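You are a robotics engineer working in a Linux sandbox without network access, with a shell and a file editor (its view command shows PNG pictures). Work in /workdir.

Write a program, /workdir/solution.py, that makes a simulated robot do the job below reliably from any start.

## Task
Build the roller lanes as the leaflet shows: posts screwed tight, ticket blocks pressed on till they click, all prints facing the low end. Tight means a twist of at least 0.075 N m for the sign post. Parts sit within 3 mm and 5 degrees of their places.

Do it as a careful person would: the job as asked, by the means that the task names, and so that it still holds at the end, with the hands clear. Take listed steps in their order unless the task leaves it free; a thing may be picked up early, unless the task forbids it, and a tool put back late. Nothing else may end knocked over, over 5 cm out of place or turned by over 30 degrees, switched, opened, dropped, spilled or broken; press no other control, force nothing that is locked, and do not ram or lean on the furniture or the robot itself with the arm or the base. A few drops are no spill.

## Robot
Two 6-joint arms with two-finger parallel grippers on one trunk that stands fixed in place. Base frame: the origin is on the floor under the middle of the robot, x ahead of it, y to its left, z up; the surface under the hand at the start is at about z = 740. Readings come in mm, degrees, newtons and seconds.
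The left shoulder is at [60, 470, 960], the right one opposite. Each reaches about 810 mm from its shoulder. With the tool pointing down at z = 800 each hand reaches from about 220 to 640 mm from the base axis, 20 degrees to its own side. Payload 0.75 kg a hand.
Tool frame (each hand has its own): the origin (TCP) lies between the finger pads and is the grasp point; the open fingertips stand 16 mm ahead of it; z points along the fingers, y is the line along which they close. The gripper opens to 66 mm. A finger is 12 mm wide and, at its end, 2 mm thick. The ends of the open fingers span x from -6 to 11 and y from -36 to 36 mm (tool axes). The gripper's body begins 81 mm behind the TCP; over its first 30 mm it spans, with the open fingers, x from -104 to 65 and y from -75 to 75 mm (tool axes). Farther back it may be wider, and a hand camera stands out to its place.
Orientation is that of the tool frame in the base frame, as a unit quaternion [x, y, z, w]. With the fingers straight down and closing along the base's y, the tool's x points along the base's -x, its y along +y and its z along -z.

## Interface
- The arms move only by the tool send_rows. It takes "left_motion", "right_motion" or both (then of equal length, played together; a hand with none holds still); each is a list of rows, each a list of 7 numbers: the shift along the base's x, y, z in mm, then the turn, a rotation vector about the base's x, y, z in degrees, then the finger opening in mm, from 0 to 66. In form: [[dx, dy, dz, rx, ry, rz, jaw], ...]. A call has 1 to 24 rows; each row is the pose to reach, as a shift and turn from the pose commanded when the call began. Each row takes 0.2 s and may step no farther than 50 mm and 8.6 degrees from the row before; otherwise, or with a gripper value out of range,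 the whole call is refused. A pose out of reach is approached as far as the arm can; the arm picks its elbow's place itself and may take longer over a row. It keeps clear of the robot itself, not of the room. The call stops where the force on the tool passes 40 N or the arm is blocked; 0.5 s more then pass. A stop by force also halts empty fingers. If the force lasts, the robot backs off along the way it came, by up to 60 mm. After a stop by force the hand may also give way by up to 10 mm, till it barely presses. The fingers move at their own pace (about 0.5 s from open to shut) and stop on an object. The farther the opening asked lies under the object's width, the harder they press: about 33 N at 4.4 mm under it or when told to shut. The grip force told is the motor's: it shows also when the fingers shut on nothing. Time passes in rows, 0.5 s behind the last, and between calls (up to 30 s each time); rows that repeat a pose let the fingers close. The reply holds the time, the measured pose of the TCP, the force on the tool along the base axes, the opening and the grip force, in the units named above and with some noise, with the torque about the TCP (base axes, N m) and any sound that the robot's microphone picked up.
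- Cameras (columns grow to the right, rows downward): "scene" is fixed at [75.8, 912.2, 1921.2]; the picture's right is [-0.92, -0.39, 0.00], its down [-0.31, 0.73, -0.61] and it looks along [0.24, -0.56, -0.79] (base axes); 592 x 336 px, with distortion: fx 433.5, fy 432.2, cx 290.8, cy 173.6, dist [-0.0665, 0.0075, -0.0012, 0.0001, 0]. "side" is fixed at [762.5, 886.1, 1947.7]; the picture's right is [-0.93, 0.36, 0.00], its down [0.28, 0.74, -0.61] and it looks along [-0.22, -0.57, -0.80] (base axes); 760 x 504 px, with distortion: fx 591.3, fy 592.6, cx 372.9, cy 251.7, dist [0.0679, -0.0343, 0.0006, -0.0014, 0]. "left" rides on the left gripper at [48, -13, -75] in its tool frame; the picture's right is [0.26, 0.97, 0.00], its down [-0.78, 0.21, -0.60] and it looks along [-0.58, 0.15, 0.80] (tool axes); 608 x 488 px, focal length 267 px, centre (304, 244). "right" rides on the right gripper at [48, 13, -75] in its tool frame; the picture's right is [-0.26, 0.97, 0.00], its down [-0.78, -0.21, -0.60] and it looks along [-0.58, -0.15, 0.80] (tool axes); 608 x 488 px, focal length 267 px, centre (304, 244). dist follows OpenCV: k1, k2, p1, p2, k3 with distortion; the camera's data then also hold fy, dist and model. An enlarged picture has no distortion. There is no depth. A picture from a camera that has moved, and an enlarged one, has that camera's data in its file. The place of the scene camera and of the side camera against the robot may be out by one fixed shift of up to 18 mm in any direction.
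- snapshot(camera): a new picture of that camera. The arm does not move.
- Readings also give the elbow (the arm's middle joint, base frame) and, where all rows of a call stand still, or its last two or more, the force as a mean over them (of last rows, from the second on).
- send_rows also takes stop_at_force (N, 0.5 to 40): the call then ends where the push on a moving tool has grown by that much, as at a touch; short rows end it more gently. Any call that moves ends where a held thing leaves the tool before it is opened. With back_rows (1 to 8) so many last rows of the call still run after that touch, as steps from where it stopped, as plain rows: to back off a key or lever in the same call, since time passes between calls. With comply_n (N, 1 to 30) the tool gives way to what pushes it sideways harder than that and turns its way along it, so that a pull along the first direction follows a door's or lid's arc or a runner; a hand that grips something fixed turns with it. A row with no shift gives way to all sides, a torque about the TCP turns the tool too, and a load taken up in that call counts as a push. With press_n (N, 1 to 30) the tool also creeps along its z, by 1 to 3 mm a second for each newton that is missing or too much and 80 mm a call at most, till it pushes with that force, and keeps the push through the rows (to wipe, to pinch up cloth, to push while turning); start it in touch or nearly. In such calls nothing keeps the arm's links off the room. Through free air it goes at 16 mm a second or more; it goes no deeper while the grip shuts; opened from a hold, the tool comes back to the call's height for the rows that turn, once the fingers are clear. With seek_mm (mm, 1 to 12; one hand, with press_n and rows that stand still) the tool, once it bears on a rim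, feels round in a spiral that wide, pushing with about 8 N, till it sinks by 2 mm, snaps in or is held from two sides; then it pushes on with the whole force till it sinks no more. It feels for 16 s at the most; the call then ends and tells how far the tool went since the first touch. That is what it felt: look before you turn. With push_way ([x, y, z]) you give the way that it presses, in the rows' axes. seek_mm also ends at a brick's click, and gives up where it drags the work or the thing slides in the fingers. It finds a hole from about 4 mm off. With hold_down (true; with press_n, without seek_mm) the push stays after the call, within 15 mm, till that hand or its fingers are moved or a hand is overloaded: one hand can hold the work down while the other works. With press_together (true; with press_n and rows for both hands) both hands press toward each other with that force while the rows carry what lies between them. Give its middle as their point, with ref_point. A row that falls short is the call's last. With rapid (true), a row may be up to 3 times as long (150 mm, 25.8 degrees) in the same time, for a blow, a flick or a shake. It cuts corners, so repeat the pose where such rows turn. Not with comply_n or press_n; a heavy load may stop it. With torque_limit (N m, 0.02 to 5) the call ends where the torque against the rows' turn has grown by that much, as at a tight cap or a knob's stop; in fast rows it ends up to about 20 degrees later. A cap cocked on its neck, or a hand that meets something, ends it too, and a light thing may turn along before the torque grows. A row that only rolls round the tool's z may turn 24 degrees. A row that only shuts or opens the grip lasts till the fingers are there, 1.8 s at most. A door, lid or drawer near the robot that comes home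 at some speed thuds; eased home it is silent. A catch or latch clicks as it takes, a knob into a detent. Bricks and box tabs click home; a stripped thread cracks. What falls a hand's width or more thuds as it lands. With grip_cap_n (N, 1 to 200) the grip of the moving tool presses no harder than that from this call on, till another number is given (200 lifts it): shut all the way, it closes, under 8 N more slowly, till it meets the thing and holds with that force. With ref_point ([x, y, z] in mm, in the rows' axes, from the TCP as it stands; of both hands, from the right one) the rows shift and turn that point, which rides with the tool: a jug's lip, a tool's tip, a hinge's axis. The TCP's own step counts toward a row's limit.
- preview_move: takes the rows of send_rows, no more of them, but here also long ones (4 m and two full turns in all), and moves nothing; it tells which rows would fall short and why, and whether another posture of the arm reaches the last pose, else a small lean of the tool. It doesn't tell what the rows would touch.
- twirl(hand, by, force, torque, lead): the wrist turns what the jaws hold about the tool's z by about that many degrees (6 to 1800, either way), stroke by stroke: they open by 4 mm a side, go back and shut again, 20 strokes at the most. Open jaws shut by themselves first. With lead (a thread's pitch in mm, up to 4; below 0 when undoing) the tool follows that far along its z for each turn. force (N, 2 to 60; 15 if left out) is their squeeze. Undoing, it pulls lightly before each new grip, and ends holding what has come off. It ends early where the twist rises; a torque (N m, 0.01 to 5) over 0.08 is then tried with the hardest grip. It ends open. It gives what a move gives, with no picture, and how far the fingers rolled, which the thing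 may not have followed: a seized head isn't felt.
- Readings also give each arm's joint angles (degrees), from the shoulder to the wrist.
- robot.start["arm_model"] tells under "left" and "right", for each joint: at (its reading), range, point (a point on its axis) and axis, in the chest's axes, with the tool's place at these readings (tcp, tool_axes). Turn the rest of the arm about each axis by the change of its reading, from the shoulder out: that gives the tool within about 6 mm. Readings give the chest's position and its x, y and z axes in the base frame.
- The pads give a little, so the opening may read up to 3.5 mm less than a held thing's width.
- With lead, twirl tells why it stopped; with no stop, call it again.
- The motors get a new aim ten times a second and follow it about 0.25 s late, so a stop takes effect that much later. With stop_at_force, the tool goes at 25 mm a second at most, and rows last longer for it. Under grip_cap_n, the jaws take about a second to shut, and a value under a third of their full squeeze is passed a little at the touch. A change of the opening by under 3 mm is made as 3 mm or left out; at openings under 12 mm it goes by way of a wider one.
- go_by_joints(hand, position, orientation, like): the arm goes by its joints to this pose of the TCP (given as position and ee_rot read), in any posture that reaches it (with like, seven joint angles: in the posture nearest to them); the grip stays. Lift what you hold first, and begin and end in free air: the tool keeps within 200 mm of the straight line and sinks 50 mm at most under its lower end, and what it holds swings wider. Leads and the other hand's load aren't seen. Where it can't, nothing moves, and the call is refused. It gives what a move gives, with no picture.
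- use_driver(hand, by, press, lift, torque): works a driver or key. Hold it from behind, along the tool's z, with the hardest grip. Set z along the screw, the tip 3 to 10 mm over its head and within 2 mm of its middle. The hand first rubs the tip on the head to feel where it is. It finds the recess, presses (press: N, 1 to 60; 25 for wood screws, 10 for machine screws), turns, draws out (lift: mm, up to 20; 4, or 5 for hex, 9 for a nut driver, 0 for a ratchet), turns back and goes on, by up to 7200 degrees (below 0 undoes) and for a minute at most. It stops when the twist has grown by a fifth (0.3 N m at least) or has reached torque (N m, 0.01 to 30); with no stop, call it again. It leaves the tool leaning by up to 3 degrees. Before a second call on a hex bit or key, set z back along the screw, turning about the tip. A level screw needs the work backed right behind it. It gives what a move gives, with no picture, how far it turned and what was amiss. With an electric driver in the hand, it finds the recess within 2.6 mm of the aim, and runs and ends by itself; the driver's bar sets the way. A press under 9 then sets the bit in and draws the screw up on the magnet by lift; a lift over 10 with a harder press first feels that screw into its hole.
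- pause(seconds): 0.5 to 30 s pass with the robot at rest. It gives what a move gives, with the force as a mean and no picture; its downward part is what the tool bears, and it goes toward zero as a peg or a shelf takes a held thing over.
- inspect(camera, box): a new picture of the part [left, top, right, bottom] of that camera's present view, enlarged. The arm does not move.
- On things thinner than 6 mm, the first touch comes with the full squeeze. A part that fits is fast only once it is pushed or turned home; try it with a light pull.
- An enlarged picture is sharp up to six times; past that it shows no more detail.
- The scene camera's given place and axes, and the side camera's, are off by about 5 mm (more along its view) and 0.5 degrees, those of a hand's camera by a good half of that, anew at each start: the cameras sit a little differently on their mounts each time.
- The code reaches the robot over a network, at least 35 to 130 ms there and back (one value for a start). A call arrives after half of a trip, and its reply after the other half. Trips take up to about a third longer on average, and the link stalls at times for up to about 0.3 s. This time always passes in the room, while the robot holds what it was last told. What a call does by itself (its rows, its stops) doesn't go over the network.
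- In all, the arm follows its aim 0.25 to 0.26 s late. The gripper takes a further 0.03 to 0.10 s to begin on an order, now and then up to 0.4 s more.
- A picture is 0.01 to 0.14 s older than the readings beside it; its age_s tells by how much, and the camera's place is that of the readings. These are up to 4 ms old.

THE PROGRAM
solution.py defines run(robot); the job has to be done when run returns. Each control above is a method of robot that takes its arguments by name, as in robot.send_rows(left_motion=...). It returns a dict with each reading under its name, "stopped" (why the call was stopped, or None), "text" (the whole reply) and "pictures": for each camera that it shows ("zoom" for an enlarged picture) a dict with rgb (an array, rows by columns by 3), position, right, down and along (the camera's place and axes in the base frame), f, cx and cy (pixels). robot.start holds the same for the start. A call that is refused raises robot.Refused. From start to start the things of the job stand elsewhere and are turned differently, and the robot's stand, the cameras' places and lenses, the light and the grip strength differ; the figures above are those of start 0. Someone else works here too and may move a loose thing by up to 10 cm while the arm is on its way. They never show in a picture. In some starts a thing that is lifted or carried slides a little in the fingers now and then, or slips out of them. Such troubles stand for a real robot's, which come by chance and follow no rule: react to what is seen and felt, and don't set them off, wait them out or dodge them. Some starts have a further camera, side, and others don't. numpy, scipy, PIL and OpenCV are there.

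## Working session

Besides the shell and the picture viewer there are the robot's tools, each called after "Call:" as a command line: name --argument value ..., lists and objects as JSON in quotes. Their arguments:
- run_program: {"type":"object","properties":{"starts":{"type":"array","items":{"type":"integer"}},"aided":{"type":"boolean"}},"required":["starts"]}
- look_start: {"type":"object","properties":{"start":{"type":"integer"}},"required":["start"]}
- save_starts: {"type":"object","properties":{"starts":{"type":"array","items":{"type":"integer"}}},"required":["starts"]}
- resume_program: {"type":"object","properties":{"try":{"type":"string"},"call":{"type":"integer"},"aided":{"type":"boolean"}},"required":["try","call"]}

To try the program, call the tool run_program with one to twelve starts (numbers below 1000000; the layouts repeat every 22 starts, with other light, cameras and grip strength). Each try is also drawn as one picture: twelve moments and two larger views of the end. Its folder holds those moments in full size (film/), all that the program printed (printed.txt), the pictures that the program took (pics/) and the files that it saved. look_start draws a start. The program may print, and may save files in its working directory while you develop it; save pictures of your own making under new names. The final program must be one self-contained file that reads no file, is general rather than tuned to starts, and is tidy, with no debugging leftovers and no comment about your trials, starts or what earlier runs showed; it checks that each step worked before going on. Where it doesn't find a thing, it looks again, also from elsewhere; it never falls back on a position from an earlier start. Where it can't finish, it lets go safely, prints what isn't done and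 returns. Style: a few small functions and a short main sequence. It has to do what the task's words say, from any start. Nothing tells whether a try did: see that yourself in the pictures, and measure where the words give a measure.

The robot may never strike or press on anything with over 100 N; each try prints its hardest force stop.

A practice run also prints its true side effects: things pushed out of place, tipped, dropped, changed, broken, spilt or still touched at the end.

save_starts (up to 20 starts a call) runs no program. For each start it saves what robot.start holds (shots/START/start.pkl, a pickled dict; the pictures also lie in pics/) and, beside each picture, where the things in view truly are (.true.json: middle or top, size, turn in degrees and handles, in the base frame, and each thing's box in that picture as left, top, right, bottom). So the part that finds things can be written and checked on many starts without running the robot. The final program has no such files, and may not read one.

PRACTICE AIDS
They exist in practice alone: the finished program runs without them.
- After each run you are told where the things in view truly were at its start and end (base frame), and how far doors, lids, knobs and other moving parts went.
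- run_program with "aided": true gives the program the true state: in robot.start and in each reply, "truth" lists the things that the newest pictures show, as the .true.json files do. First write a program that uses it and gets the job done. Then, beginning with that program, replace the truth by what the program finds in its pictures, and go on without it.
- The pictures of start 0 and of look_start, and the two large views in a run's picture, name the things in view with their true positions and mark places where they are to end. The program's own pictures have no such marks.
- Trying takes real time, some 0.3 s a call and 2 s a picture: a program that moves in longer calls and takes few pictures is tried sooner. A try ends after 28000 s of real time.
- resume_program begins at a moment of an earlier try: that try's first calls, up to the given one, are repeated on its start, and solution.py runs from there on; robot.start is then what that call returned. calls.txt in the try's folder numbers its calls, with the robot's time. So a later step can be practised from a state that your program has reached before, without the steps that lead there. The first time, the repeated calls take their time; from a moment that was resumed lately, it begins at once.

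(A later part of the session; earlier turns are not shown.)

```bash
cd /workdir; ls runs/044_start104 | head -50; sed -n 255,680p runs/044_start104/out.txt | cut -c1-220
```

```text
calls.txt
ck0075.pkl
ck0171.pkl
ck0246.pkl
ck0288.pkl
ck0361.pkl
ck0401.pkl
ck0473.pkl
ck0511.pkl
ck0545.pkl
ck0589.pkl
ck0623.pkl
ck0655.pkl
ck0685.pkl
ck0715.pkl
ck0750.pkl
ck0781.pkl
ck0812.pkl
ck0845.pkl
ck0899.pkl
ck0947.pkl
ck1022.pkl
ck1097.pkl
ck1150.pkl
film
film.png
log.pkl
out.txt
pics
printed.txt
s001.jpg
s002.jpg
s003.jpg
s004.jpg
s005.jpg
s006.jpg
s007.jpg
s008.jpg
s009.jpg
s010.jpg
s011.jpg
s012.jpg
s013.jpg
s014.jpg
s015.jpg
s016.jpg
s017.jpg
s018.jpg
s019.jpg
s020.jpg
  fixture deck 1 0.93 237 [ 1.63  0.32  0.98 -0.03  0.21  0.18]
    [s045]
  over [ 0.09 -0.35  0.62] [0.04 0.14 0.04]
    stage 10.3 [ 0.42 -0.14  0.5 ] [ 0.2 -0.8  1.8]
    stage 3.7 [ 0.45 -0.34  0.06] [0.6 0.2 1.2]
    stage -3.0 [-0.43  0.17 -3.82] [-1.6  2.6  8.9]
  lowered [-0.79  0.25 -0.84] F [-0.1 -0.9 15.4] M [0.16, -0.12, 0.23] w 15.3 32.9  
  fixture deck 1 0.84 568 [-0.05  0.19  0.64 -0.1   0.33 -0.08]
    [s046]
  seat rail 0.81 240 [-0.16  0.11  0.32  0.18  0.16  0.2 ]
    [s047]
  AUDIT deck [-1.27 -0.66  0.    0.    0.    0.84] [('side rail', [-96.0, 1.0, 23.0], 0.0, 0), ('side rail', [-1.0, 0.0, 23.0], 0.0, 0), ('side rail', [95.0, -0.0, 23.0], 0.0, 0)]
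== call 589 clock 1132.7 real 1014 rail
plan roller [325.05 203.74 751.29] 1.6 left [0 0] [ -4.11   0.     8.92 179.32   0.    15.69]
  part roller 0.88 87 [ 0.87  0.07  1.1   0.01 -0.06 -1.28]
    [s048]
  at grip [0.92 0.08 0.1 ]
  shut F [-2.3  2.2  2.4] M [-0.14, -0.18, 0.02] w 20.3 32.3  
  lifted F [ 1.6 -1.3 -6.5] M [-0.16, -0.2, 0.02] w 20.3 32.7  
insert left 1.4
  held roller 0.83 233 [ 0.23  0.54  0.02 -0.17 -0.12 -0.04]
    [s049]
  fixture deck 1 0.87 295 [-0.68 -0.21  1.35  0.1   0.23 -0.07]
    [s050]
  over [ 0.62 -0.31  0.15] [-0.24 -0.04  0.02]
    stage 23.8 [ 0.12  0.39 -0.76] [0.4 0.  2.9]
    stage 17.1 [ 0.75 -0.09 -0.35] [-1.3  2.   1.6]
    stage 10.4 [ 0.18  0.52 -1.19] [ 2.5 -2.3  2.7]
    stage 3.7 [0.39 0.09 0.1 ] [-0.2  0.9  2.6]
    stage -3.0 [-0.16  1.14 -4.  ] [-3.3  4.3  4.9]
  lowered [-0.16  1.14 -1.  ] F [-3.3  4.3  4.9] M [0.02, 0.14, 0.08] w 20.3 33.2  
  fixture deck 1 0.84 530 [ 0.16 -0.2   0.74 -0.17  0.23  0.17]
    [s051]
  seat roller 0.91 68 [ 1.26  1.03  1.48  0.19 -0.22  0.19]
    [s052]
  AUDIT deck [-0.75 -0.25  0.    0.    0.    0.73] [('roller', [50.0, 85.0, 34.0], 0.0, 34)]
== call 623 clock 1189.1 real 1062 roller
plan roller [343.99 265.88 752.37] 1.1 left [0 0] [ -2.5   0.    9.5 180.    0.    0. ]
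  part roller 0.92 88 [ 2.43 -0.39  4.29 -0.05  2.65  0.19]
    [s053]
  at grip [ 0.04 -1.59  0.08]
  shut F [ 1.3 -1.3  6.7] M [0.15, 0.21, -0.04] w 20.3 33.0  
  lifted F [ 1.8 -0.6 -6.1] M [-0.15, -0.19, 0.0] w 20.3 33.0  
insert left 0.8
  held roller 0.84 251 [ 0.01  0.58  1.37 -0.08 -2.4   0.72]
    [s054]
  fixture deck 2 0.81 531 [-0.56  1.06  1.18  0.04  0.21 -0.13]
    [s055]
  over [-0.34 -0.13  0.1 ] [ 0.15  0.01 -0.  ]
    stage 23.8 [-0.26 -0.39  0.73] [ 2.  -0.7  3.8]
    stage 17.1 [-0.52 -0.14 -0.19] [ 1.7 -1.2  2.2]
    stage 10.4 [-0.45 -0.32 -0.19] [ 1.5 -2.2  2.6]
    stage 3.7 [-0.49 -0.42  1.28] [-0.1  0.8  2.4]
    stage -3.0 [-0.98  0.82 -3.53] [-0.8 -0.4  4.7]
  lowered [-0.98  0.82 -0.53] F [-0.8 -0.4  4.7] M [0.35, 0.13, 0.21] w 20.3 33.5  
  fixture deck 1 0.76 336 [ 0.08  0.06  1.71 -0.27  0.23 -0.14]
    [s056]
  seat roller 0.93 68 [-0.36 -0.77  2.43 -0.15  0.6   0.17]
    [s057]
  AUDIT deck [ 0.24 -0.91  0.    0.    0.    1.02] [('roller', [50.0, 85.0, 34.0], -1.0, 34), ('roller', [-48.0, 85.0, 34.0], 0.0, 34)]
== call 655 clock 1241.0 real 1109 roller
plan roller [323.26 392.55 751.16] 1.2 left [0 0] [ -5.6    0.     8.07 177.27   0.    31.26]
  part roller 0.85 83 [ 0.5   0.15  1.2   0.04  0.02 -0.06]
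    [s058]
  at grip [-0.02 -0.93  0.07]
  shut F [ 1.7 -2.   2.8] M [0.11, 0.11, 0.09] w 20.3 32.9  
  lifted F [ 4.2 -3.  -6.8] M [-0.18, -0.15, -0.08] w 20.3 33.0  
insert left 0.7
  held roller 0.79 215 [ 0.15  0.59 -0.13 -0.12  0.16 -0.21]
    [s059]
  fixture deck 1 0.84 417 [ 0.56 -1.22  1.01 -0.18  0.26  0.19]
    [s060]
  over [-0.33 -0.35  1.15] [ 0.04 -0.21  0.1 ]
    stage 23.8 [ 0.33 -0.1   0.69] [ 1.9 -1.4  2.9]
    stage 17.1 [ 0.66 -0.46  0.63] [ 1.1 -1.8  1.8]
    stage 10.4 [ 0.68 -0.64  1.8 ] [0.  0.  2.1]
    stage 3.7 [ 0.96 -1.02  1.6 ] [0.1 1.2 2.9]
    stage -3.0 [ 0.27 -0.02 -4.51] [-7.   6.7  7.4]
  lowered [ 0.27 -0.02 -1.51] F [-7.   6.7  7.4] M [-0.06, 0.16, 0.05] w 20.3 33.1  
  fixture deck 1 0.82 616 [ 0.52  0.49  0.86  0.17  0.06 -0.05]
    [s061]
  seat roller 0.89 81 [-0.75  0.37  1.29 -0.3   0.32  0.39]
    [s062]
  AUDIT deck [-0.84 -0.18  0.    0.    0.    0.87] [('roller', [47.0, 36.0, 29.0], 0.0, 4), ('roller', [50.0, 84.0, 34.0], 0.0, 34), ('roller', [-47.0, 85.0, 34.0], -1.0, 34)]
== call 685 clock 1291.3 real 1162 roller
plan roller [462.6  611.5  750.98] 0.5 left [0 0] [  2.5   0.    9.5   0.  180.    0. ]
  part roller 0.83 85 [-2.32 -0.01  1.77 -0.16  0.13  0.8 ]
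    [s063]
  at grip [-0.28  1.07  1.21]
  shut F [1.2 0.3 2.6] M [-0.18, 0.2, 0.04] w 20.3 33.0  
  lifted F [ 5.4  1.9 -4.8] M [0.02, 0.11, -0.07] w 20.3 33.5  
insert left 0.3
  held roller 0.87 267 [-0.01  0.57 -0.1  -0.32  0.21 -0.36]
    [s064]
  fixture deck 1 0.64 291 [ 0.28 -0.63  2.01  0.23 -0.36  0.01]
    [s065]
  over [0.16 0.24 0.49] [-0.05 -0.02 -0.18]
    stage 23.8 [-0.21  0.7  -2.23] [ 1.4 -1.5  2.9]
    stage 17.1 [ 0.2   0.36 -1.12] [ 1.4 -0.7  2.5]
    stage 10.4 [-0.19  0.54 -1.79] [ 1.6 -1.9  2.9]
    stage 3.7 [ 0.06  0.78 -1.42] [ 2.2 -1.   2.2]
    stage -3.0 [-0.46  0.76 -3.73] [ 0.4 -0.3  4.8]
  lowered [-0.46  0.76 -0.73] F [ 0.4 -0.3  4.8] M [0.31, 0.2, 0.03] w 20.3 32.9  
  fixture deck 1 0.73 458 [-0.23  0.13  1.34  0.02 -0.11 -0.05]
    [s066]
  seat roller 0.88 79 [-0.95 -0.28  2.13 -0.31  0.37  0.28]
    [s067]
  AUDIT deck [-0.9   0.33  0.    0.    0.    0.92] [('roller', [47.0, 36.0, 29.0], 0.0, 4), ('roller', [50.0, 84.0, 34.0], 0.0, 34), ('roller', [-48.0, 36.0, 29.0], 0.0, 4), ('roller', [-47.0, 85.0, 34.0], -1.0, 34)]
== call 715 clock 1338.8 real 1202 roller
plan roller [497.39 226.5  757.17] 1.8 left [0 0] [ -0.2    0.    13.24 179.32  -0.   -15.69]
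  part roller 0.91 90 [ 0.7   0.35  1.99  0.12 -0.26 -0.08]
    [s068]
  at grip [ 0.18  0.17 -0.71]
  shut F [-2.9  1.5  2.2] M [0.11, 0.22, -0.06] w 20.3 32.5  
  lifted F [-1.3  0.4 -6.5] M [-0.14, -0.14, 0.04] w 20.3 33.0  
insert left 0.5
  held roller 0.92 270 [-1.2   0.57  0.64 -0.13 -0.26 -0.07]
    [s069]
  fixture deck 1 0.69 338 [-1.19  1.83  2.21  0.55  0.04  0.18]
    [s070]
  over [ 0.06 -0.47  1.18] [-0.41  0.03  0.02]
    stage 23.8 [-0.37 -0.04  0.87] [-1.   2.9  1.8]
    stage 17.1 [-0.23  0.66 -1.1 ] [ 1.2 -0.9  2.5]
    stage 10.4 [-0.2   0.57 -1.08] [ 1.4 -1.6  2.2]
    stage 3.7 [-0.14  0.92 -0.68] [ 0.8 -1.3  2.8]
    stage -3.0 [-0.2   0.72 -3.37] [-4.2  8.3  5.7]
  lowered [-0.2   0.72 -0.37] F [-4.2  8.3  5.7] M [0.11, 0.15, 0.04] w 20.3 33.2  
  fixture deck 1 0.70 478 [ 0.31 -0.18  1.31  0.24  0.19 -0.04]
    [s071]
  seat roller 0.90 66 [ 0.5  -0.23  2.29 -0.09  1.61 -0.16]
    [s072]
  AUDIT deck [-0.02 -1.33  0.    0.    0.    0.78] [('roller', [47.0, 36.0, 29.0], 0.0, 4), ('roller', [50.0, 84.0, 34.0], 0.0, 34), ('roller', [-48.0, 37.0, 29.0], 0.0, 4), ('roller', [-47.0, 85.0, 34.0], -1.0, 34), ('r
== call 750 clock 1395.4 real 1250 roller
plan roller [550.6  350.84 757.08] 1.5 left [0 0] [  2.5   0.   13.    0.  180.    0. ]
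  part roller 0.91 90 [-1.46  1.54  2.37 -0.02  0.19  0.  ]
    [s073]
  at grip [0.94 0.04 0.15]
  shut F [-4.9  1.9  2.9] M [0.0, -0.11, -0.01] w 20.3 33.0  
  lifted F [-0.8 -0.6 -4.8] M [0.02, -0.19, -0.04] w 20.3 33.1  
insert left 0.3
  held roller 0.87 261 [ 0.08  0.58 -0.32 -0.19  0.02 -0.16]
    [s074]
  fixture deck 1 0.85 497 [ 0.76 -0.08  1.48  0.12 -0.   -0.03]
    [s075]
  over [ 0.23 -0.02 -0.89] [ 0.06  0.19 -0.03]
    stage 23.8 [-0.45  0.56 -0.36] [ 1.2 -0.6  2.2]
    stage 17.1 [-0.39  0.21 -0.7 ] [ 1.9 -0.7  2.5]
    stage 10.4 [-0.51  0.78 -1.4 ] [ 0.  -0.3  4. ]
    stage 3.7 [-0.15  0.4  -0.4 ] [ 1.6 -0.9  3.1]
    stage -3.0 [-0.42  0.95 -3.95] [ 3.5 -2.9 10.8]
  lowered [-0.42  0.95 -0.95] F [ 3.5 -2.9 10.8] M [0.28, 0.18, 0.02] w 20.3 33.3  
  fixture deck 1 0.78 621 [-0.32  0.07  1.03  0.02  0.05  0.02]
    [s076]
  seat roller 0.85 79 [-0.7   0.15  3.69  0.07 -0.11 -0.37]
    [s077]
  AUDIT deck [-0.47 -1.32  0.    0.    0.    0.8 ] [('roller', [47.0, 36.0, 29.0], 0.0, 4), ('roller', [50.0, 84.0, 34.0], -1.0, 34), ('roller', [-47.0, -10.0, 24.0], 179.0, 4), ('roller', [-48.0, 37.0, 29.0], 0.0, 4), (
== call 781 clock 1446.8 real 1302 roller
plan roller [713.76 305.26 751.15] 4.4 left [-15   8] [  2.1    3.38  12.63 162.68  -3.78 -28.68]
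  part roller 0.84 80 [ 1.48  0.72  2.17  0.34 -0.32  0.5 ]
    [s078]
  at grip [ 0.08 -0.2  -1.75]
  shut F [-1.6  0.2  1.8] M [0.08, 0.19, 0.04] w 20.5 32.9  
  lifted F [11.6 -3.8 -5. ] M [-0.05, -0.2, -0.1] w 20.5 33.6  
  held roller 0.87 92 [ 0.46  0.62  1.13  0.22 -0.41  1.32]
    [s079]
insert left 0.5
  held roller 0.87 280 [ 0.03  0.47 -0.15 -0.02 -0.02  1.37]
    [s080]
  fixture deck 1 0.71 370 [0.19 0.26 2.07 0.39 0.09 0.19]
    [s081]
  over [ 0.03 -0.11  0.42] [-0.03  0.04  0.07]
    stage 23.8 [0.52 0.48 0.54] [ 1.8 -2.4  2.7]
    stage 17.1 [ 0.7  -0.09  0.64] [ 0.3 -0.8  3.2]
    stage 10.4 [0.71 0.34 0.3 ] [ 1.1 -1.7  2.5]
    stage 3.7 [0.45 0.49 0.38] [ 1.3 -1.1  1.9]
    stage -3.0 [-0.2   1.35 -3.26] [1.5 0.4 9. ]
  lowered [-0.2   1.35 -0.26] F [1.5 0.4 9. ] M [0.28, 0.11, -0.1] w 20.3 32.7  
  fixture deck 1 0.74 505 [-0.08  0.01  1.33  0.36 -0.09  0.09]
    [s082]
  seat roller 0.91 69 [ 0.13  0.46  1.89  0.05  1.4  -0.51]
    [s083]
  AUDIT deck [-0.58 -1.58  0.    0.    0.    0.52] [('roller', [47.0, 36.0, 29.0], 0.0, 4), ('roller', [50.0, 84.0, 34.0], 0.0, 34), ('roller', [49.0, -59.0, 19.0], 180.0, 24), ('roller', [-47.0, -10.0, 24.0], 179.0, 4),
== call 812 clock 1498.3 real 1356 roller
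plan roller [682.21 160.23 750.96] 5.4 left [0 8] [ -6.8    2.94  10.97 162.68   3.78  28.68]
  part roller 0.84 79 [-0.31 -0.2   2.79  0.14  0.03  0.01]
    [s084]
  at grip [-0.44  0.71 -1.41]
  shut F [-15.7   7.9   2.6] M [-0.14, -0.19, 0.02] w 20.3 33.2  
  lifted F [ 8.6 -4.1 -5.7] M [-0.1, -0.16, 0.03] w 20.3 32.8  
  held roller 0.90 88 [-0.59  0.59  0.14 -0.19  0.13 -0.09]
    [s085]
insert left 0.8
  held roller 0.83 238 [-0.06  0.57 -0.02 -0.23  0.26 -0.13]
    [s086]
  fixture deck 1 0.78 440 [ 0.19  0.07  1.79  0.14  0.03 -0.14]
    [s087]
  over [ 0.24  0.47 -0.37] [-0.1   0.06  0.2 ]
    stage 23.8 [ 0.36  0.75 -0.41] [ 1.8 -2.1  2.4]
    stage 17.1 [ 1.14 -0.29  1.47] [-3.5  6.4  2.9]
    stage 10.4 [0.6  0.3  0.54] [-1.4  1.5  3.4]
    stage 3.7 [0.83 0.13 1.  ] [-1.2  1.5  2.5]
    stage -3.0 [ 0.32  0.94 -3.74] [-2.8  4.2  7.9]
  lowered [ 0.32  0.94 -0.74] F [-2.8  4.2  7.9] M [0.29, 0.18, 0.03] w 20.3 32.7  
  fixture deck 1 0.78 664 [ 0.23 -0.15  1.53  0.32 -0.06 -0.05]
    [s088]
  seat roller 0.84 69 [-0.74  0.77  1.28  0.34 -0.28 -0.1 ]
    [s089]
  AUDIT deck [-0.99 -1.5   0.    0.    0.    0.71] [('roller', [47.0, 36.0, 29.0], 0.0, 4), ('roller', [50.0, 84.0, 34.0], 0.0, 34), ('roller', [49.0, -59.0, 19.0], 180.0, 25), ('roller', [-47.0, -10.0, 24.0], 179.0, 4),
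== call 845 clock 1554.8 real 1415 roller
  part yellow block 0.78 222 [ 1.01  1.35 -1.35  1.59 -1.18 -0.86]
    [s090]
  marks [ 2.  0. -2.  0.]
plan yellow block [614.89 229.23 747.88] 5.6 left [0 0] [-22.37  14.4   16.    89.75   7.85   7.85]
  part yellow block 1.00 91 [ 0.03 -2.73  1.82 -0.84  0.25  1.34]
    [s091]
  at grip [ 0.29 -0.76 -0.68]
  shut F [-3.7  1.6  2.3] M [-0.01, 0.15, -0.04] w 31.0 32.7  
  lifted F [13.2 -4.  -5.6] M [-0.09, -0.18, 0.01] w 31.0 33.0  
hand over inf 1.2849965161651684 [330.  15. 985. 145.  -0.   0.] [  12.85    0.     31.44   -0.   -170.     -0.  ]
  held yellow block 1.00 108 [ 2.5   0.57  0.66  0.18 -4.7   0.07]
    [s092]
  part yellow block 1.00 75 [-1.79  0.95 -2.03 -0.19  0.55 -0.45]
    [s093]
  at grip [-0.21 -0.44 -0.29]
  shut F [-3.6 -4.8  1.6] M [-0.05, 0.19, 0.24] w 16.7 32.7  
  has it F [-3.6 -4.8  1.6] M [-0.05, 0.19, 0.24] w 16.7 32.7  
insert right 0.3
  held yellow block 0.86 221 [ 3.15 -0.57 -3.07  1.53 -0.81  0.71]
    [s094]
  fixture deck 2 0.70 545 [ 0.08 -1.6   0.37  0.57 -0.4  -0.2 ]
    [s095]
  over [ 0.32  0.1  -0.8 ] [0.07 0.22 0.07]
    stage 11.0 [ 0.22 -0.66 -1.84] [1.5 1.  2.3]
    stage 4.0 [ 0.02 -0.93 -2.13] [ 0.9 -0.6  3.2]
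    stage -3.0 [-0.62 -2.15 -5.77] [1.7 0.5 7.2]
  lowered [-0.76 -2.   -1.7 ] F [ 4.1  5.9 12.7] M [-0.03, 0.3, 0.0] w 16.7 33.2  
    <892> heard: snap
  press 9 [-1.15 -1.67 -1.26] F [ 2.3  4.  14. ] M [-0.23, 0.51, 0.03] w 16.9 33.4  heard: snap
  fixture deck 1 0.73 306 [-0.23  0.17  0.59  0.97 -0.39 -0.13]
    [s096]
  seat yellow block 1.00 94 [ 0.14  0.1  -0.49 -0.71  0.08 -0.14]
    [s097]
  AUDIT deck [-1.66  0.28  0.    0.    0.    1.08] []
== call 899 clock 1652.8 real 1510 yellow block
  part orange block 0.77 219 [-0.39  1.38  0.16  2.1   0.31 -0.07]
    [s098]
  marks [ 2.  0. -2.  0.]
plan orange block [480.32 490.72 749.12] 4.2 left [0 0] [  22.37   10.4    16.    -10.68 -122.05  122.05]
  part orange block 0.84 77 [-0.78 -1.44  0.88 -0.01 -0.21 -0.2 ]
    [s099]
  at grip [ 0.19 -0.43 -0.38]
  shut F [ 7.7 -0.9 10.6] M [-0.21, 0.44, 0.02] w 31.1 33.1  
  lifted F [ 2.8  0.8 -5.7] M [-0.04, -0.2, 0.02] w 31.1 32.3  
hand over inf 1.1908314671018487 [ 330.     15.    985.     23.46 -133.07   53.88] [ -7.93   0.    32.31   0.   170.     0.  ]
  held orange block 0.86 96 [ 0.18  0.61  0.43  0.1   0.44 -0.88]
    [s100]
  part orange block 0.77 72 [-1.89 -0.1   0.49 -0.89 -0.66  0.52]
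    [s101]
  at grip [-0.99 -0.25 -0.43]
  shut F [-4.2 -6.4 -0.2] M [-0.2, 0.08, 0.19] w 16.9 33.3  
  has it F [-4.2 -6.4 -0.2] M [-0.2, 0.08, 0.19] w 16.9 33.3  
insert right 0.3
  held orange block 0.88 270 [-1.4  -1.09  0.29  1.44  0.67  1.18]
    [s102]
  fixture deck 2 0.71 544 [-1.45  0.29  1.41  1.08 -0.33  0.7 ]
    [s103]
  over [-0.3  -0.34 -1.03] [-0.4   0.12 -0.12]
    stage 11.0 [-0.11 -0.7  -1.44] [0.6 2.1 3.3]
    stage 4.0 [-0.06 -0.27 -1.47] [ 0.5 -0.9  4.2]
    stage -3.0 [-0.31 -0.06 -3.24] [-1.4 -2.4  5.7]
    <940> heard: snap
  lowered [-0.55  0.41  1.36] F [ 4.1  6.8 17.2] M [-0.31, 0.43, -0.09] w 16.9 33.2  heard: snap
  fixture deck 1 0.80 288 [ 0.05  0.4   1.36  1.49 -0.18 -0.03]
    [s104]
  seat orange block 1.00 108 [ 0.04 -0.15 -0.57 -0.69 -0.05  0.47]
    [s105]
  AUDIT deck [-0.47 -0.31  0.    0.    0.    0.42] []
== call 947 clock 1742.0 real 1597 orange block
plan stop [ 393.53 -375.12  774.  ] 0.4 right [0 0] [  -2.5    0.    49.  -180.     0.     0. ]
  fixture holder 1 0.91 372 [-0.21  1.14  0.96  0.01 -0.12  0.19]
    [s106]
  at grip [ 0.33  0.7  -0.11]
  shut F [1.8 1.2 8.7] M [-0.22, 0.3, 0.09] w 7.9 33.2  
  lifted F [-0.2  0.8 -7.6] M [0.11, -0.23, 0.0] w 7.7 33.1  
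insert right 0.2
  held stop 0.69 171 [  0.04   1.18 -10.87   2.62   1.5    0.43]
    [s107]
  fixture deck 1 0.68 304 [0.75 0.23 1.16 1.04 0.44 0.38]
    [s108]
  over [-0.53 -0.52 -2.29] [-0.19  0.13 -0.26]
    stage 49.9 [ 0.6  -0.13  1.15] [-1.1  1.1  3.5]
    stage 43.3 [ 0.59 -0.49  1.2 ] [-0.7  1.3  4. ]
    stage 36.7 [0.56 0.09 1.39] [-0.7  1.2  3.2]
    stage 30.1 [ 0.43 -0.06 -0.22] [-0.5  0.8  5.5]
    stage 23.4 [ 0.01 -0.86 -0.94] [0.5 1.8 5.6]
    stage 16.8 [-0.04 -0.89 -1.48] [0.2 2.1 4.4]
    stage 10.2 [-0.03 -0.99 -0.95] [0.4 0.9 5.1]
    stage 3.6 [-0.94 -1.65 -6.72] [-0.8  0.4 18.1]
  lowered [ -0.94  -1.65 -10.33] F [-0.8  0.4 18.1] M [-0.3, 0.39, -0.11] w 7.9 32.7  
    [s109]
insert right 0.2
  held stop 0.88 238 [-0.4  -1.15  8.4   2.51 -1.27  0.23]
    [s110]
  fixture deck 1 0.48 221 [-0.43 -0.68 -0.29  1.37 -0.23 -0.41]
    [s111]
  over [-0.42  0.24 -1.06] [-0.28 -0.07  0.1 ]
    stage 49.9 [-0.16 -0.5  -1.13] [0.9 1.4 2.1]
    stage 43.3 [ 0.11 -0.68 -0.47] [0.1 1.1 2. ]
    stage 36.7 [ 0.13 -0.7  -1.45] [1.1 0.4 1.8]
    stage 30.1 [ 0.01 -0.48 -2.01] [0.3 1.5 3.4]
    stage 23.4 [-0.24 -0.86 -4.33] [0.4 0.4 5.6]
  lowered [ -0.24  -0.86 -27.78] F [0.4 0.4 5.6] M [-0.26, 0.18, -0.03] w 7.9 33.0  
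    [s112]
insert right 0.2
  held stop 0.92 199 [ 0.21 -0.95  0.27  1.65  0.8   0.36]
    [s113]
  fixture deck 1 0.48 217 [-0.11 -0.06  0.17  0.54  0.01 -0.36]
    [s114]
  over [ 0.49 -0.2  -0.66] [ 0.08 -0.02  0.01]
    stage 49.9 [-0.   -0.97 -1.13] [0.2 1.2 1.7]
    stage 43.3 [ 0.02 -0.68 -1.8 ] [0.9 1.2 3.2]
    stage 36.7 [-0.14 -0.18 -0.61] [ 0.7 -0.9  1.2]
    stage 30.1 [-0.25 -0.59 -1.15] [1.  1.3 1.9]
    stage 23.4 [-0.41 -0.02 -2.34] [ 0.2 -1.2  3. ]
    stage 16.8 [-0.45 -0.05 -2.28] [ 0.  -1.2  2.3]
    stage 10.2 [-0.73 -0.83 -3.49] [0.2 0.5 3. ]
    stage 3.6 [-0.86 -0.75 -2.41] [0.8 1.9 2.2]
    stage -3.0 [-0.75 -1.31 -3.97] [1.5 3.  5.2]
  lowered [-0.75 -1.31 -0.97] F [1.5 3.  5.2] M [-0.14, 0.18, -0.03] w 7.9 33.3  
  fixture deck 1 0.62 428 [-0.53  0.5  -0.08  0.3   0.    0.19]
    [s115]
  seat stop 0.90 140 [-0.06 -0.46  2.44 -0.33 -1.66 -0.17]
    [s116]
  AUDIT deck [-0.16 -0.3   0.    0.    0.    0.61] [('front stop', [47.0, -92.0, 33.0], 180.0, 4)]
== call 1022 clock 1864.4 real 1861 stop
plan stop [ 345.34 -373.07  774.  ] 0.7 right [0 0] [ -3.68   0.    48.46 179.32  -0.    15.69]
  fixture holder 1 0.93 311 [ 0.22  0.15  1.12  0.01 -0.16  0.  ]
    [s117]
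  at grip [ 0.02 -0.06 -0.39]
  shut F [1.1 1.3 3.1] M [-0.05, 0.1, -0.01] w 7.9 33.3  
  lifted F [ 0.2  1.1 -7. ] M [0.07, -0.22, 0.1] w 7.7 32.7  
insert right 0.4
  held stop 0.88 245 [-0.45 -0.07 -5.96  0.64  0.99  0.62]
    [s118]
  fixture deck 1 0.77 344 [ 1.13  0.03  0.58  0.95 -0.34 -0.21]
    [s119]
  over [-4.62  1.71 -1.45] [0.01 0.38 0.55]
    [s120]
insert right 0.4
  held stop 0.88 245 [-0.13 -0.03 -0.92  0.61  0.1   0.56]
    [s121]
  fixture deck 1 0.87 390 [-0.31  0.17  0.02  0.9  -0.25  0.15]
    [s122]
  over [0.39 1.22 3.18] [ 0.28 -0.07  0.1 ]
    stage 49.9 [1.22 0.5  0.61] [-0.8 -1.8  2.1]
    stage 43.3 [ 1.32 -0.01  0.99] [3.2 4.1 2.5]
    stage 36.7 [ 0.96 -0.29  0.13] [0.7 0.9 3.2]
    stage 30.1 [1.04 0.12 0.14] [-0.5 -1.8  2.8]
    stage 23.4 [ 0.72 -0.91 -0.27] [5.1 5.9 6.8]
    stage 16.8 [-0.01 -1.92 -5.53] [-0.1 -0.6  6.7]
  lowered [ -0.01  -1.92 -22.37] F [-0.1 -0.6  6.7] M [-0.15, 0.22, 0.02] w 7.7 32.9  
    [s123]
insert right 0.4
  held stop 0.85 237 [ 0.07 -0.27  1.32  0.77 -0.36  0.51]
    [s124]
  fixture deck 1 0.82 367 [ 0.4  -0.57 -0.44  1.11 -0.39  0.04]
    [s125]
  over [ 0.82 -0.66  0.62] [-0.05 -0.07 -0.19]
    stage 49.9 [ 1.1  -0.18 -0.52] [1.4 1.8 3.9]
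    stage 43.3 [ 0.87 -0.91 -0.8 ] [0.6 0.  2.4]
    stage 36.7 [ 0.73 -0.6  -1.74] [1.5 1.9 2.7]
    stage 30.1 [ 0.63 -0.49 -0.42] [2.7 2.4 2. ]
    stage 23.4 [ 0.6  -0.45 -1.67] [2.1 1.7 2.9]
    stage 16.8 [0.21 0.43 0.22] [-0.1 -1.1  2.4]
    stage 10.2 [ 0.33 -0.51 -2.81] [2.  1.3 4.9]
    stage 3.6 [-0.05 -0.94 -4.93] [2.7 2.4 6.8]
  lowered [-0.05 -0.94 -8.54] F [2.7 2.4 6.8] M [-0.2, 0.1, -0.01] w 7.7 32.7  
  fixture deck 1 0.69 596 [-0.21  0.12 -0.79  1.05 -0.42 -0.05]
    [s126]
  seat stop 0.80 123 [ 0.41 -0.23  1.86 -0.17  0.91 -0.05]
    [s127]
  AUDIT deck [-1.17 -0.05  0.    0.    0.    0.69] [('front stop', [-49.0, -93.0, 36.0], 180.0, 0), ('front stop', [49.0, -94.0, 33.0], 180.0, 4)]
== call 1097 clock 1983.8 real 2093 stop
  part header 0.99 372 [-0.04  1.11  1.67 -0.11 -0.33  0.14]
    [s128]
  marks [ 1. -1.]
plan header [ 716.13 -336.89  767.03] 5.5 right [0 0] [  74.49  -12.     35.46   -0.   -140.     -0.  ]
  part header 1.00 125 [1.15 0.16 0.14 0.53 0.18 0.  ]
    [s129]
  at grip [-0.41  0.44 -0.39]
  shut F [-7.3 -3.   2.4] M [-0.14, 0.13, -0.2] w 3.1 32.9  
  lifted F [13.2  8.3 -7.6] M [0.14, -0.12, 0.18] w 3.1 32.7  
insert right 1.5
    <1111> right hand out of reach, approached as far as the arm can: row 9 (row 9: the arm is stretched; short by 16.0 mm and 7.0 degrees)
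    <1112> right hand out of reach, approached as far as the arm can: row 4 (row 4: the arm is stretched; short by 20.0 mm and 0.0 degrees)
  held header 0.89 179 [ 0.03 -1.45 -0.83 -0.09 -0.42  0.45]
    [s130]
  fixture deck 2 0.57 270 [-2.5   1.35  0.52  0.33  0.33  0.  ]
    [s131]
  over [-2.74  1.97 -2.99] [0.29 0.29 0.42]
    [s132]
insert right 1.6
  held header 0.77 155 [ 1.73 -1.46  2.64 -0.31 -4.01  0.4 ]
    [s133]
  fixture deck 1 0.77 406 [-0.11 -2.79 -1.22  0.32 -0.21 -0.24]
    [s134]
  over [-0.61 -0.05 -1.32] [-0.12  0.27  0.02]
    stage 18.0 [-0.06 -0.04 -2.64] [4.8 1.7 2.6]
    stage 11.0 [-0.27 -0.88 -8.12] [ 0.9 -0.1  3.8]
    stage 4.0 [-1.34 -0.02 -6.86] [ 2.1 -0.1  1.5]
    stage -3.0 [-0.87  0.18 -5.41] [-1.4 -1.4  2.3]
  lowered [-0.87  0.18 -2.41] F [-1.4 -1.4  2.3] M [-0.22, 0.15, 0.16] w 3.1 33.2  
  fixture deck 1 0.73 544 [ 0.17  0.6  -0.33  0.16 -0.27 -0.06]
    [s135]
  seat header 0.83 138 [-0.27  0.42 -0.08  1.51  0.34 -0.08]
    [s136]
  AUDIT deck [1.21 0.56 0.   0.   0.   0.98] [('header sign', [-0.0, 124.0, 125.0], 0.0, 0)]
== call 1150 clock 2075.0 real 2216 header
DONE troubles 1
```

```bash
cd /workdir/tools; cat ss.py; python3 ss.py 044:104 330 104-116; cat ../runs/044_start104/calls.txt | sed -n 940,1160p | cut -c1-200 | head -230
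```

```text
import sys,glob,cv2,numpy as np
run=glob.glob('/workdir/runs/%03d_start%s'%(int(sys.argv[1].split(':')[0]),(sys.argv[1].split(':')+['*'])[1]))[0]; H=int(sys.argv[2]); W=1400
ims=[]
for n in sys.argv[3:]:
    for k in (range(int(n.split('-')[0]),int(n.split('-')[1])+1) if '-' in n else [int(n)]):
        im=cv2.imread(run+'/s%03d.jpg'%k)
        if im is None: continue
        im=cv2.resize(im,(im.shape[1]*H//im.shape[0],H),interpolation=cv2.INTER_AREA); cv2.putText(im,str(k),(4,18),0,.6,(0,255,255),2); ims.append(im[:,:W])
rows=[[]]
for im in ims:
    if sum(i.shape[1] for i in rows[-1])+im.shape[1]>W: rows.append([])
    rows[-1].append(im)
rows=[np.hstack(r) for r in rows]; w=max(r.shape[1] for r in rows)
cv2.imwrite('/workdir/tmp/m.jpg',np.vstack([np.pad(r,((0,0),(0,w-r.shape[1]),(0,0))) for r in rows]))
940 1734.5 s send_rows
941 1735.5 s send_rows
942 1736.5 s send_rows
943 1738.3 s send_rows
944 1739.7 s send_rows
945 1739.7 s snapshot
946 1741.0 s snapshot
947 1742.0 s pause
948 1743.1 s send_rows
949 1748.2 s send_rows
950 1750.4 s send_rows
951 1750.5 s snapshot
952 1751.6 s send_rows
953 1753.2 s send_rows
954 1755.2 s send_rows
955 1756.8 s send_rows
956 1758.0 s send_rows
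957 1760.3 s send_rows
958 1761.9 s send_rows
959 1767.0 s send_rows
960 1769.2 s send_rows
961 1769.3 s inspect
962 1769.4 s snapshot
963 1773.9 s send_rows
964 1775.7 s send_rows
965 1777.5 s send_rows
966 1779.4 s send_rows
967 1781.2 s send_rows
968 1783.0 s send_rows
969 1784.8 s send_rows
970 1786.6 s send_rows
971 1788.4 s send_rows
972 1790.0 s send_rows
973 1791.5 s send_rows
974 1793.1 s send_rows
975 1794.7 s send_rows
976 1796.3 s send_rows
977 1797.9 s send_rows
978 1799.5 s send_rows
979 1801.3 s send_rows
980 1801.4 s snapshot
981 1802.4 s send_rows
982 1805.7 s send_rows
983 1806.9 s send_rows
984 1807.0 s inspect
985 1807.1 s snapshot
986 1810.8 s send_rows
987 1812.6 s send_rows
988 1814.4 s send_rows
989 1816.0 s send_rows
990 1817.6 s send_rows
991 1819.2 s send_rows
992 1820.8 s send_rows
993 1822.4 s send_rows
994 1822.5 s snapshot
995 1823.5 s send_rows
996 1826.0 s send_rows
997 1827.2 s send_rows
998 1827.3 s inspect
999 1827.4 s snapshot
1000 1830.3 s send_rows
1001 1832.1 s send_rows
1002 1833.9 s send_rows
1003 1835.7 s send_rows
1004 1837.5 s send_rows
1005 1839.3 s send_rows
1006 1841.1 s send_rows
1007 1842.7 s send_rows
1008 1844.3 s send_rows
1009 1845.9 s send_rows
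1010 1847.5 s send_rows
1011 1849.0 s send_rows
1012 1850.6 s send_rows
1013 1852.2 s send_rows
1014 1853.8 s send_rows
1015 1855.4 s send_rows
1016 1856.5 s send_rows
1017 1857.4 s send_rows
1018 1859.2 s send_rows
1019 1860.6 s send_rows
1020 1860.7 s snapshot
1021 1863.3 s snapshot
1022 1864.4 s pause
1023 1865.4 s send_rows
1024 1870.5 s send_rows
1025 1871.9 s send_rows
1026 1872.0 s snapshot
1027 1873.3 s send_rows
1028 1874.9 s send_rows
1029 1876.7 s send_rows
1030 1878.3 s send_rows
1031 1879.5 s send_rows
1032 1881.7 s send_rows
1033 1883.3 s send_rows
1034 1888.4 s send_rows
1035 1890.8 s send_rows
1036 1890.9 s inspect
1037 1891.0 s snapshot
1038 1893.3 s send_rows
1039 1895.2 s send_rows
1040 1897.0 s send_rows
1041 1898.8 s send_rows
1042 1900.5 s send_rows
1043 1902.3 s send_rows
1044 1904.1 s send_rows
1045 1905.9 s send_rows
1046 1907.7 s send_rows
1047 1907.8 s snapshot
1048 1908.9 s send_rows
1049 1910.1 s send_rows
1050 1911.3 s send_rows
1051 1911.4 s inspect
1052 1911.5 s snapshot
1053 1913.7 s send_rows
1054 1915.5 s send_rows
1055 1917.3 s send_rows
1056 1919.1 s send_rows
1057 1920.9 s send_rows
1058 1922.7 s send_rows
1059 1924.5 s send_rows
1060 1926.3 s send_rows
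1061 1928.1 s send_rows
1062 1929.7 s send_rows
1063 1931.5 s send_rows
1064 1933.2 s send_rows
1065 1934.8 s send_rows
1066 1936.3 s send_rows
1067 1938.0 s send_rows
1068 1938.0 s snapshot
1069 1939.2 s send_rows
1070 1942.0 s send_rows
1071 1943.2 s send_rows
1072 1943.3 s inspect
1073 1943.4 s snapshot
1074 1947.2 s send_rows
1075 1949.0 s send_rows
1076 1950.8 s send_rows
1077 1952.6 s send_rows
1078 1954.4 s send_rows
1079 1956.2 s send_rows
1080 1958.0 s send_rows
1081 1959.8 s send_rows
1082 1961.7 s send_rows
1083 1963.3 s send_rows
1084 1965.0 s send_rows
1085 1966.6 s send_rows
1086 1968.2 s send_rows
1087 1969.8 s send_rows
1088 1971.4 s send_rows
1089 1973.0 s send_rows
1090 1974.6 s send_rows
1091 1975.5 s send_rows
1092 1976.5 s send_rows
1093 1978.3 s send_rows
1094 1979.8 s send_rows
1095 1979.9 s snapshot
1096 1982.7 s snapshot
1097 1983.8 s pause
1098 1985.0 s send_rows
1099 1990.1 s send_rows
1100 1990.2 s inspect
1101 1995.2 s send_rows
1102 1995.3 s snapshot
1103 1996.6 s send_rows
1104 1998.3 s send_rows
1105 2000.1 s send_rows
1106 2001.7 s send_rows
1107 2002.9 s send_rows
1108 2004.5 s send_rows
1109 2006.0 s send_rows
1110 2011.9 s send_rows
1111 2014.3 s send_rows
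1112 2015.7 s send_rows
1113 2015.8 s inspect
1114 2015.9 s snapshot
1115 2018.5 s send_rows
1116 2018.6 s snapshot
1117 2020.8 s send_rows
1118 2025.7 s send_rows
1119 2027.6 s send_rows
1120 2029.4 s send_rows
1121 2031.2 s send_rows
1122 2033.0 s send_rows
1123 2034.8 s send_rows
1124 2036.6 s send_rows
1125 2038.4 s send_rows
1126 2040.2 s send_rows
1127 2040.3 s snapshot
1128 2041.3 s send_rows
1129 2042.7 s send_rows
1130 2044.1 s send_rows
1131 2044.2 s inspect
1132 2044.3 s snapshot
1133 2049.0 s send_rows
1134 2050.8 s send_rows
1135 2052.6 s send_rows
1136 2054.4 s send_rows
1137 2056.2 s send_rows
1138 2058.0 s send_rows
1139 2059.8 s send_rows
1140 2061.4 s send_rows
1141 2063.0 s send_rows
1142 2064.6 s send_rows
1143 2066.2 s send_rows
1144 2067.2 s send_rows
1145 2068.0 s send_rows
1146 2069.8 s send_rows
1147 2071.2 s send_rows
1148 2071.3 s snapshot
1149 2073.9 s snapshot
1150 2075.0 s pause
1151 2080.0 s send_rows
1152 2081.8 s send_rows
```

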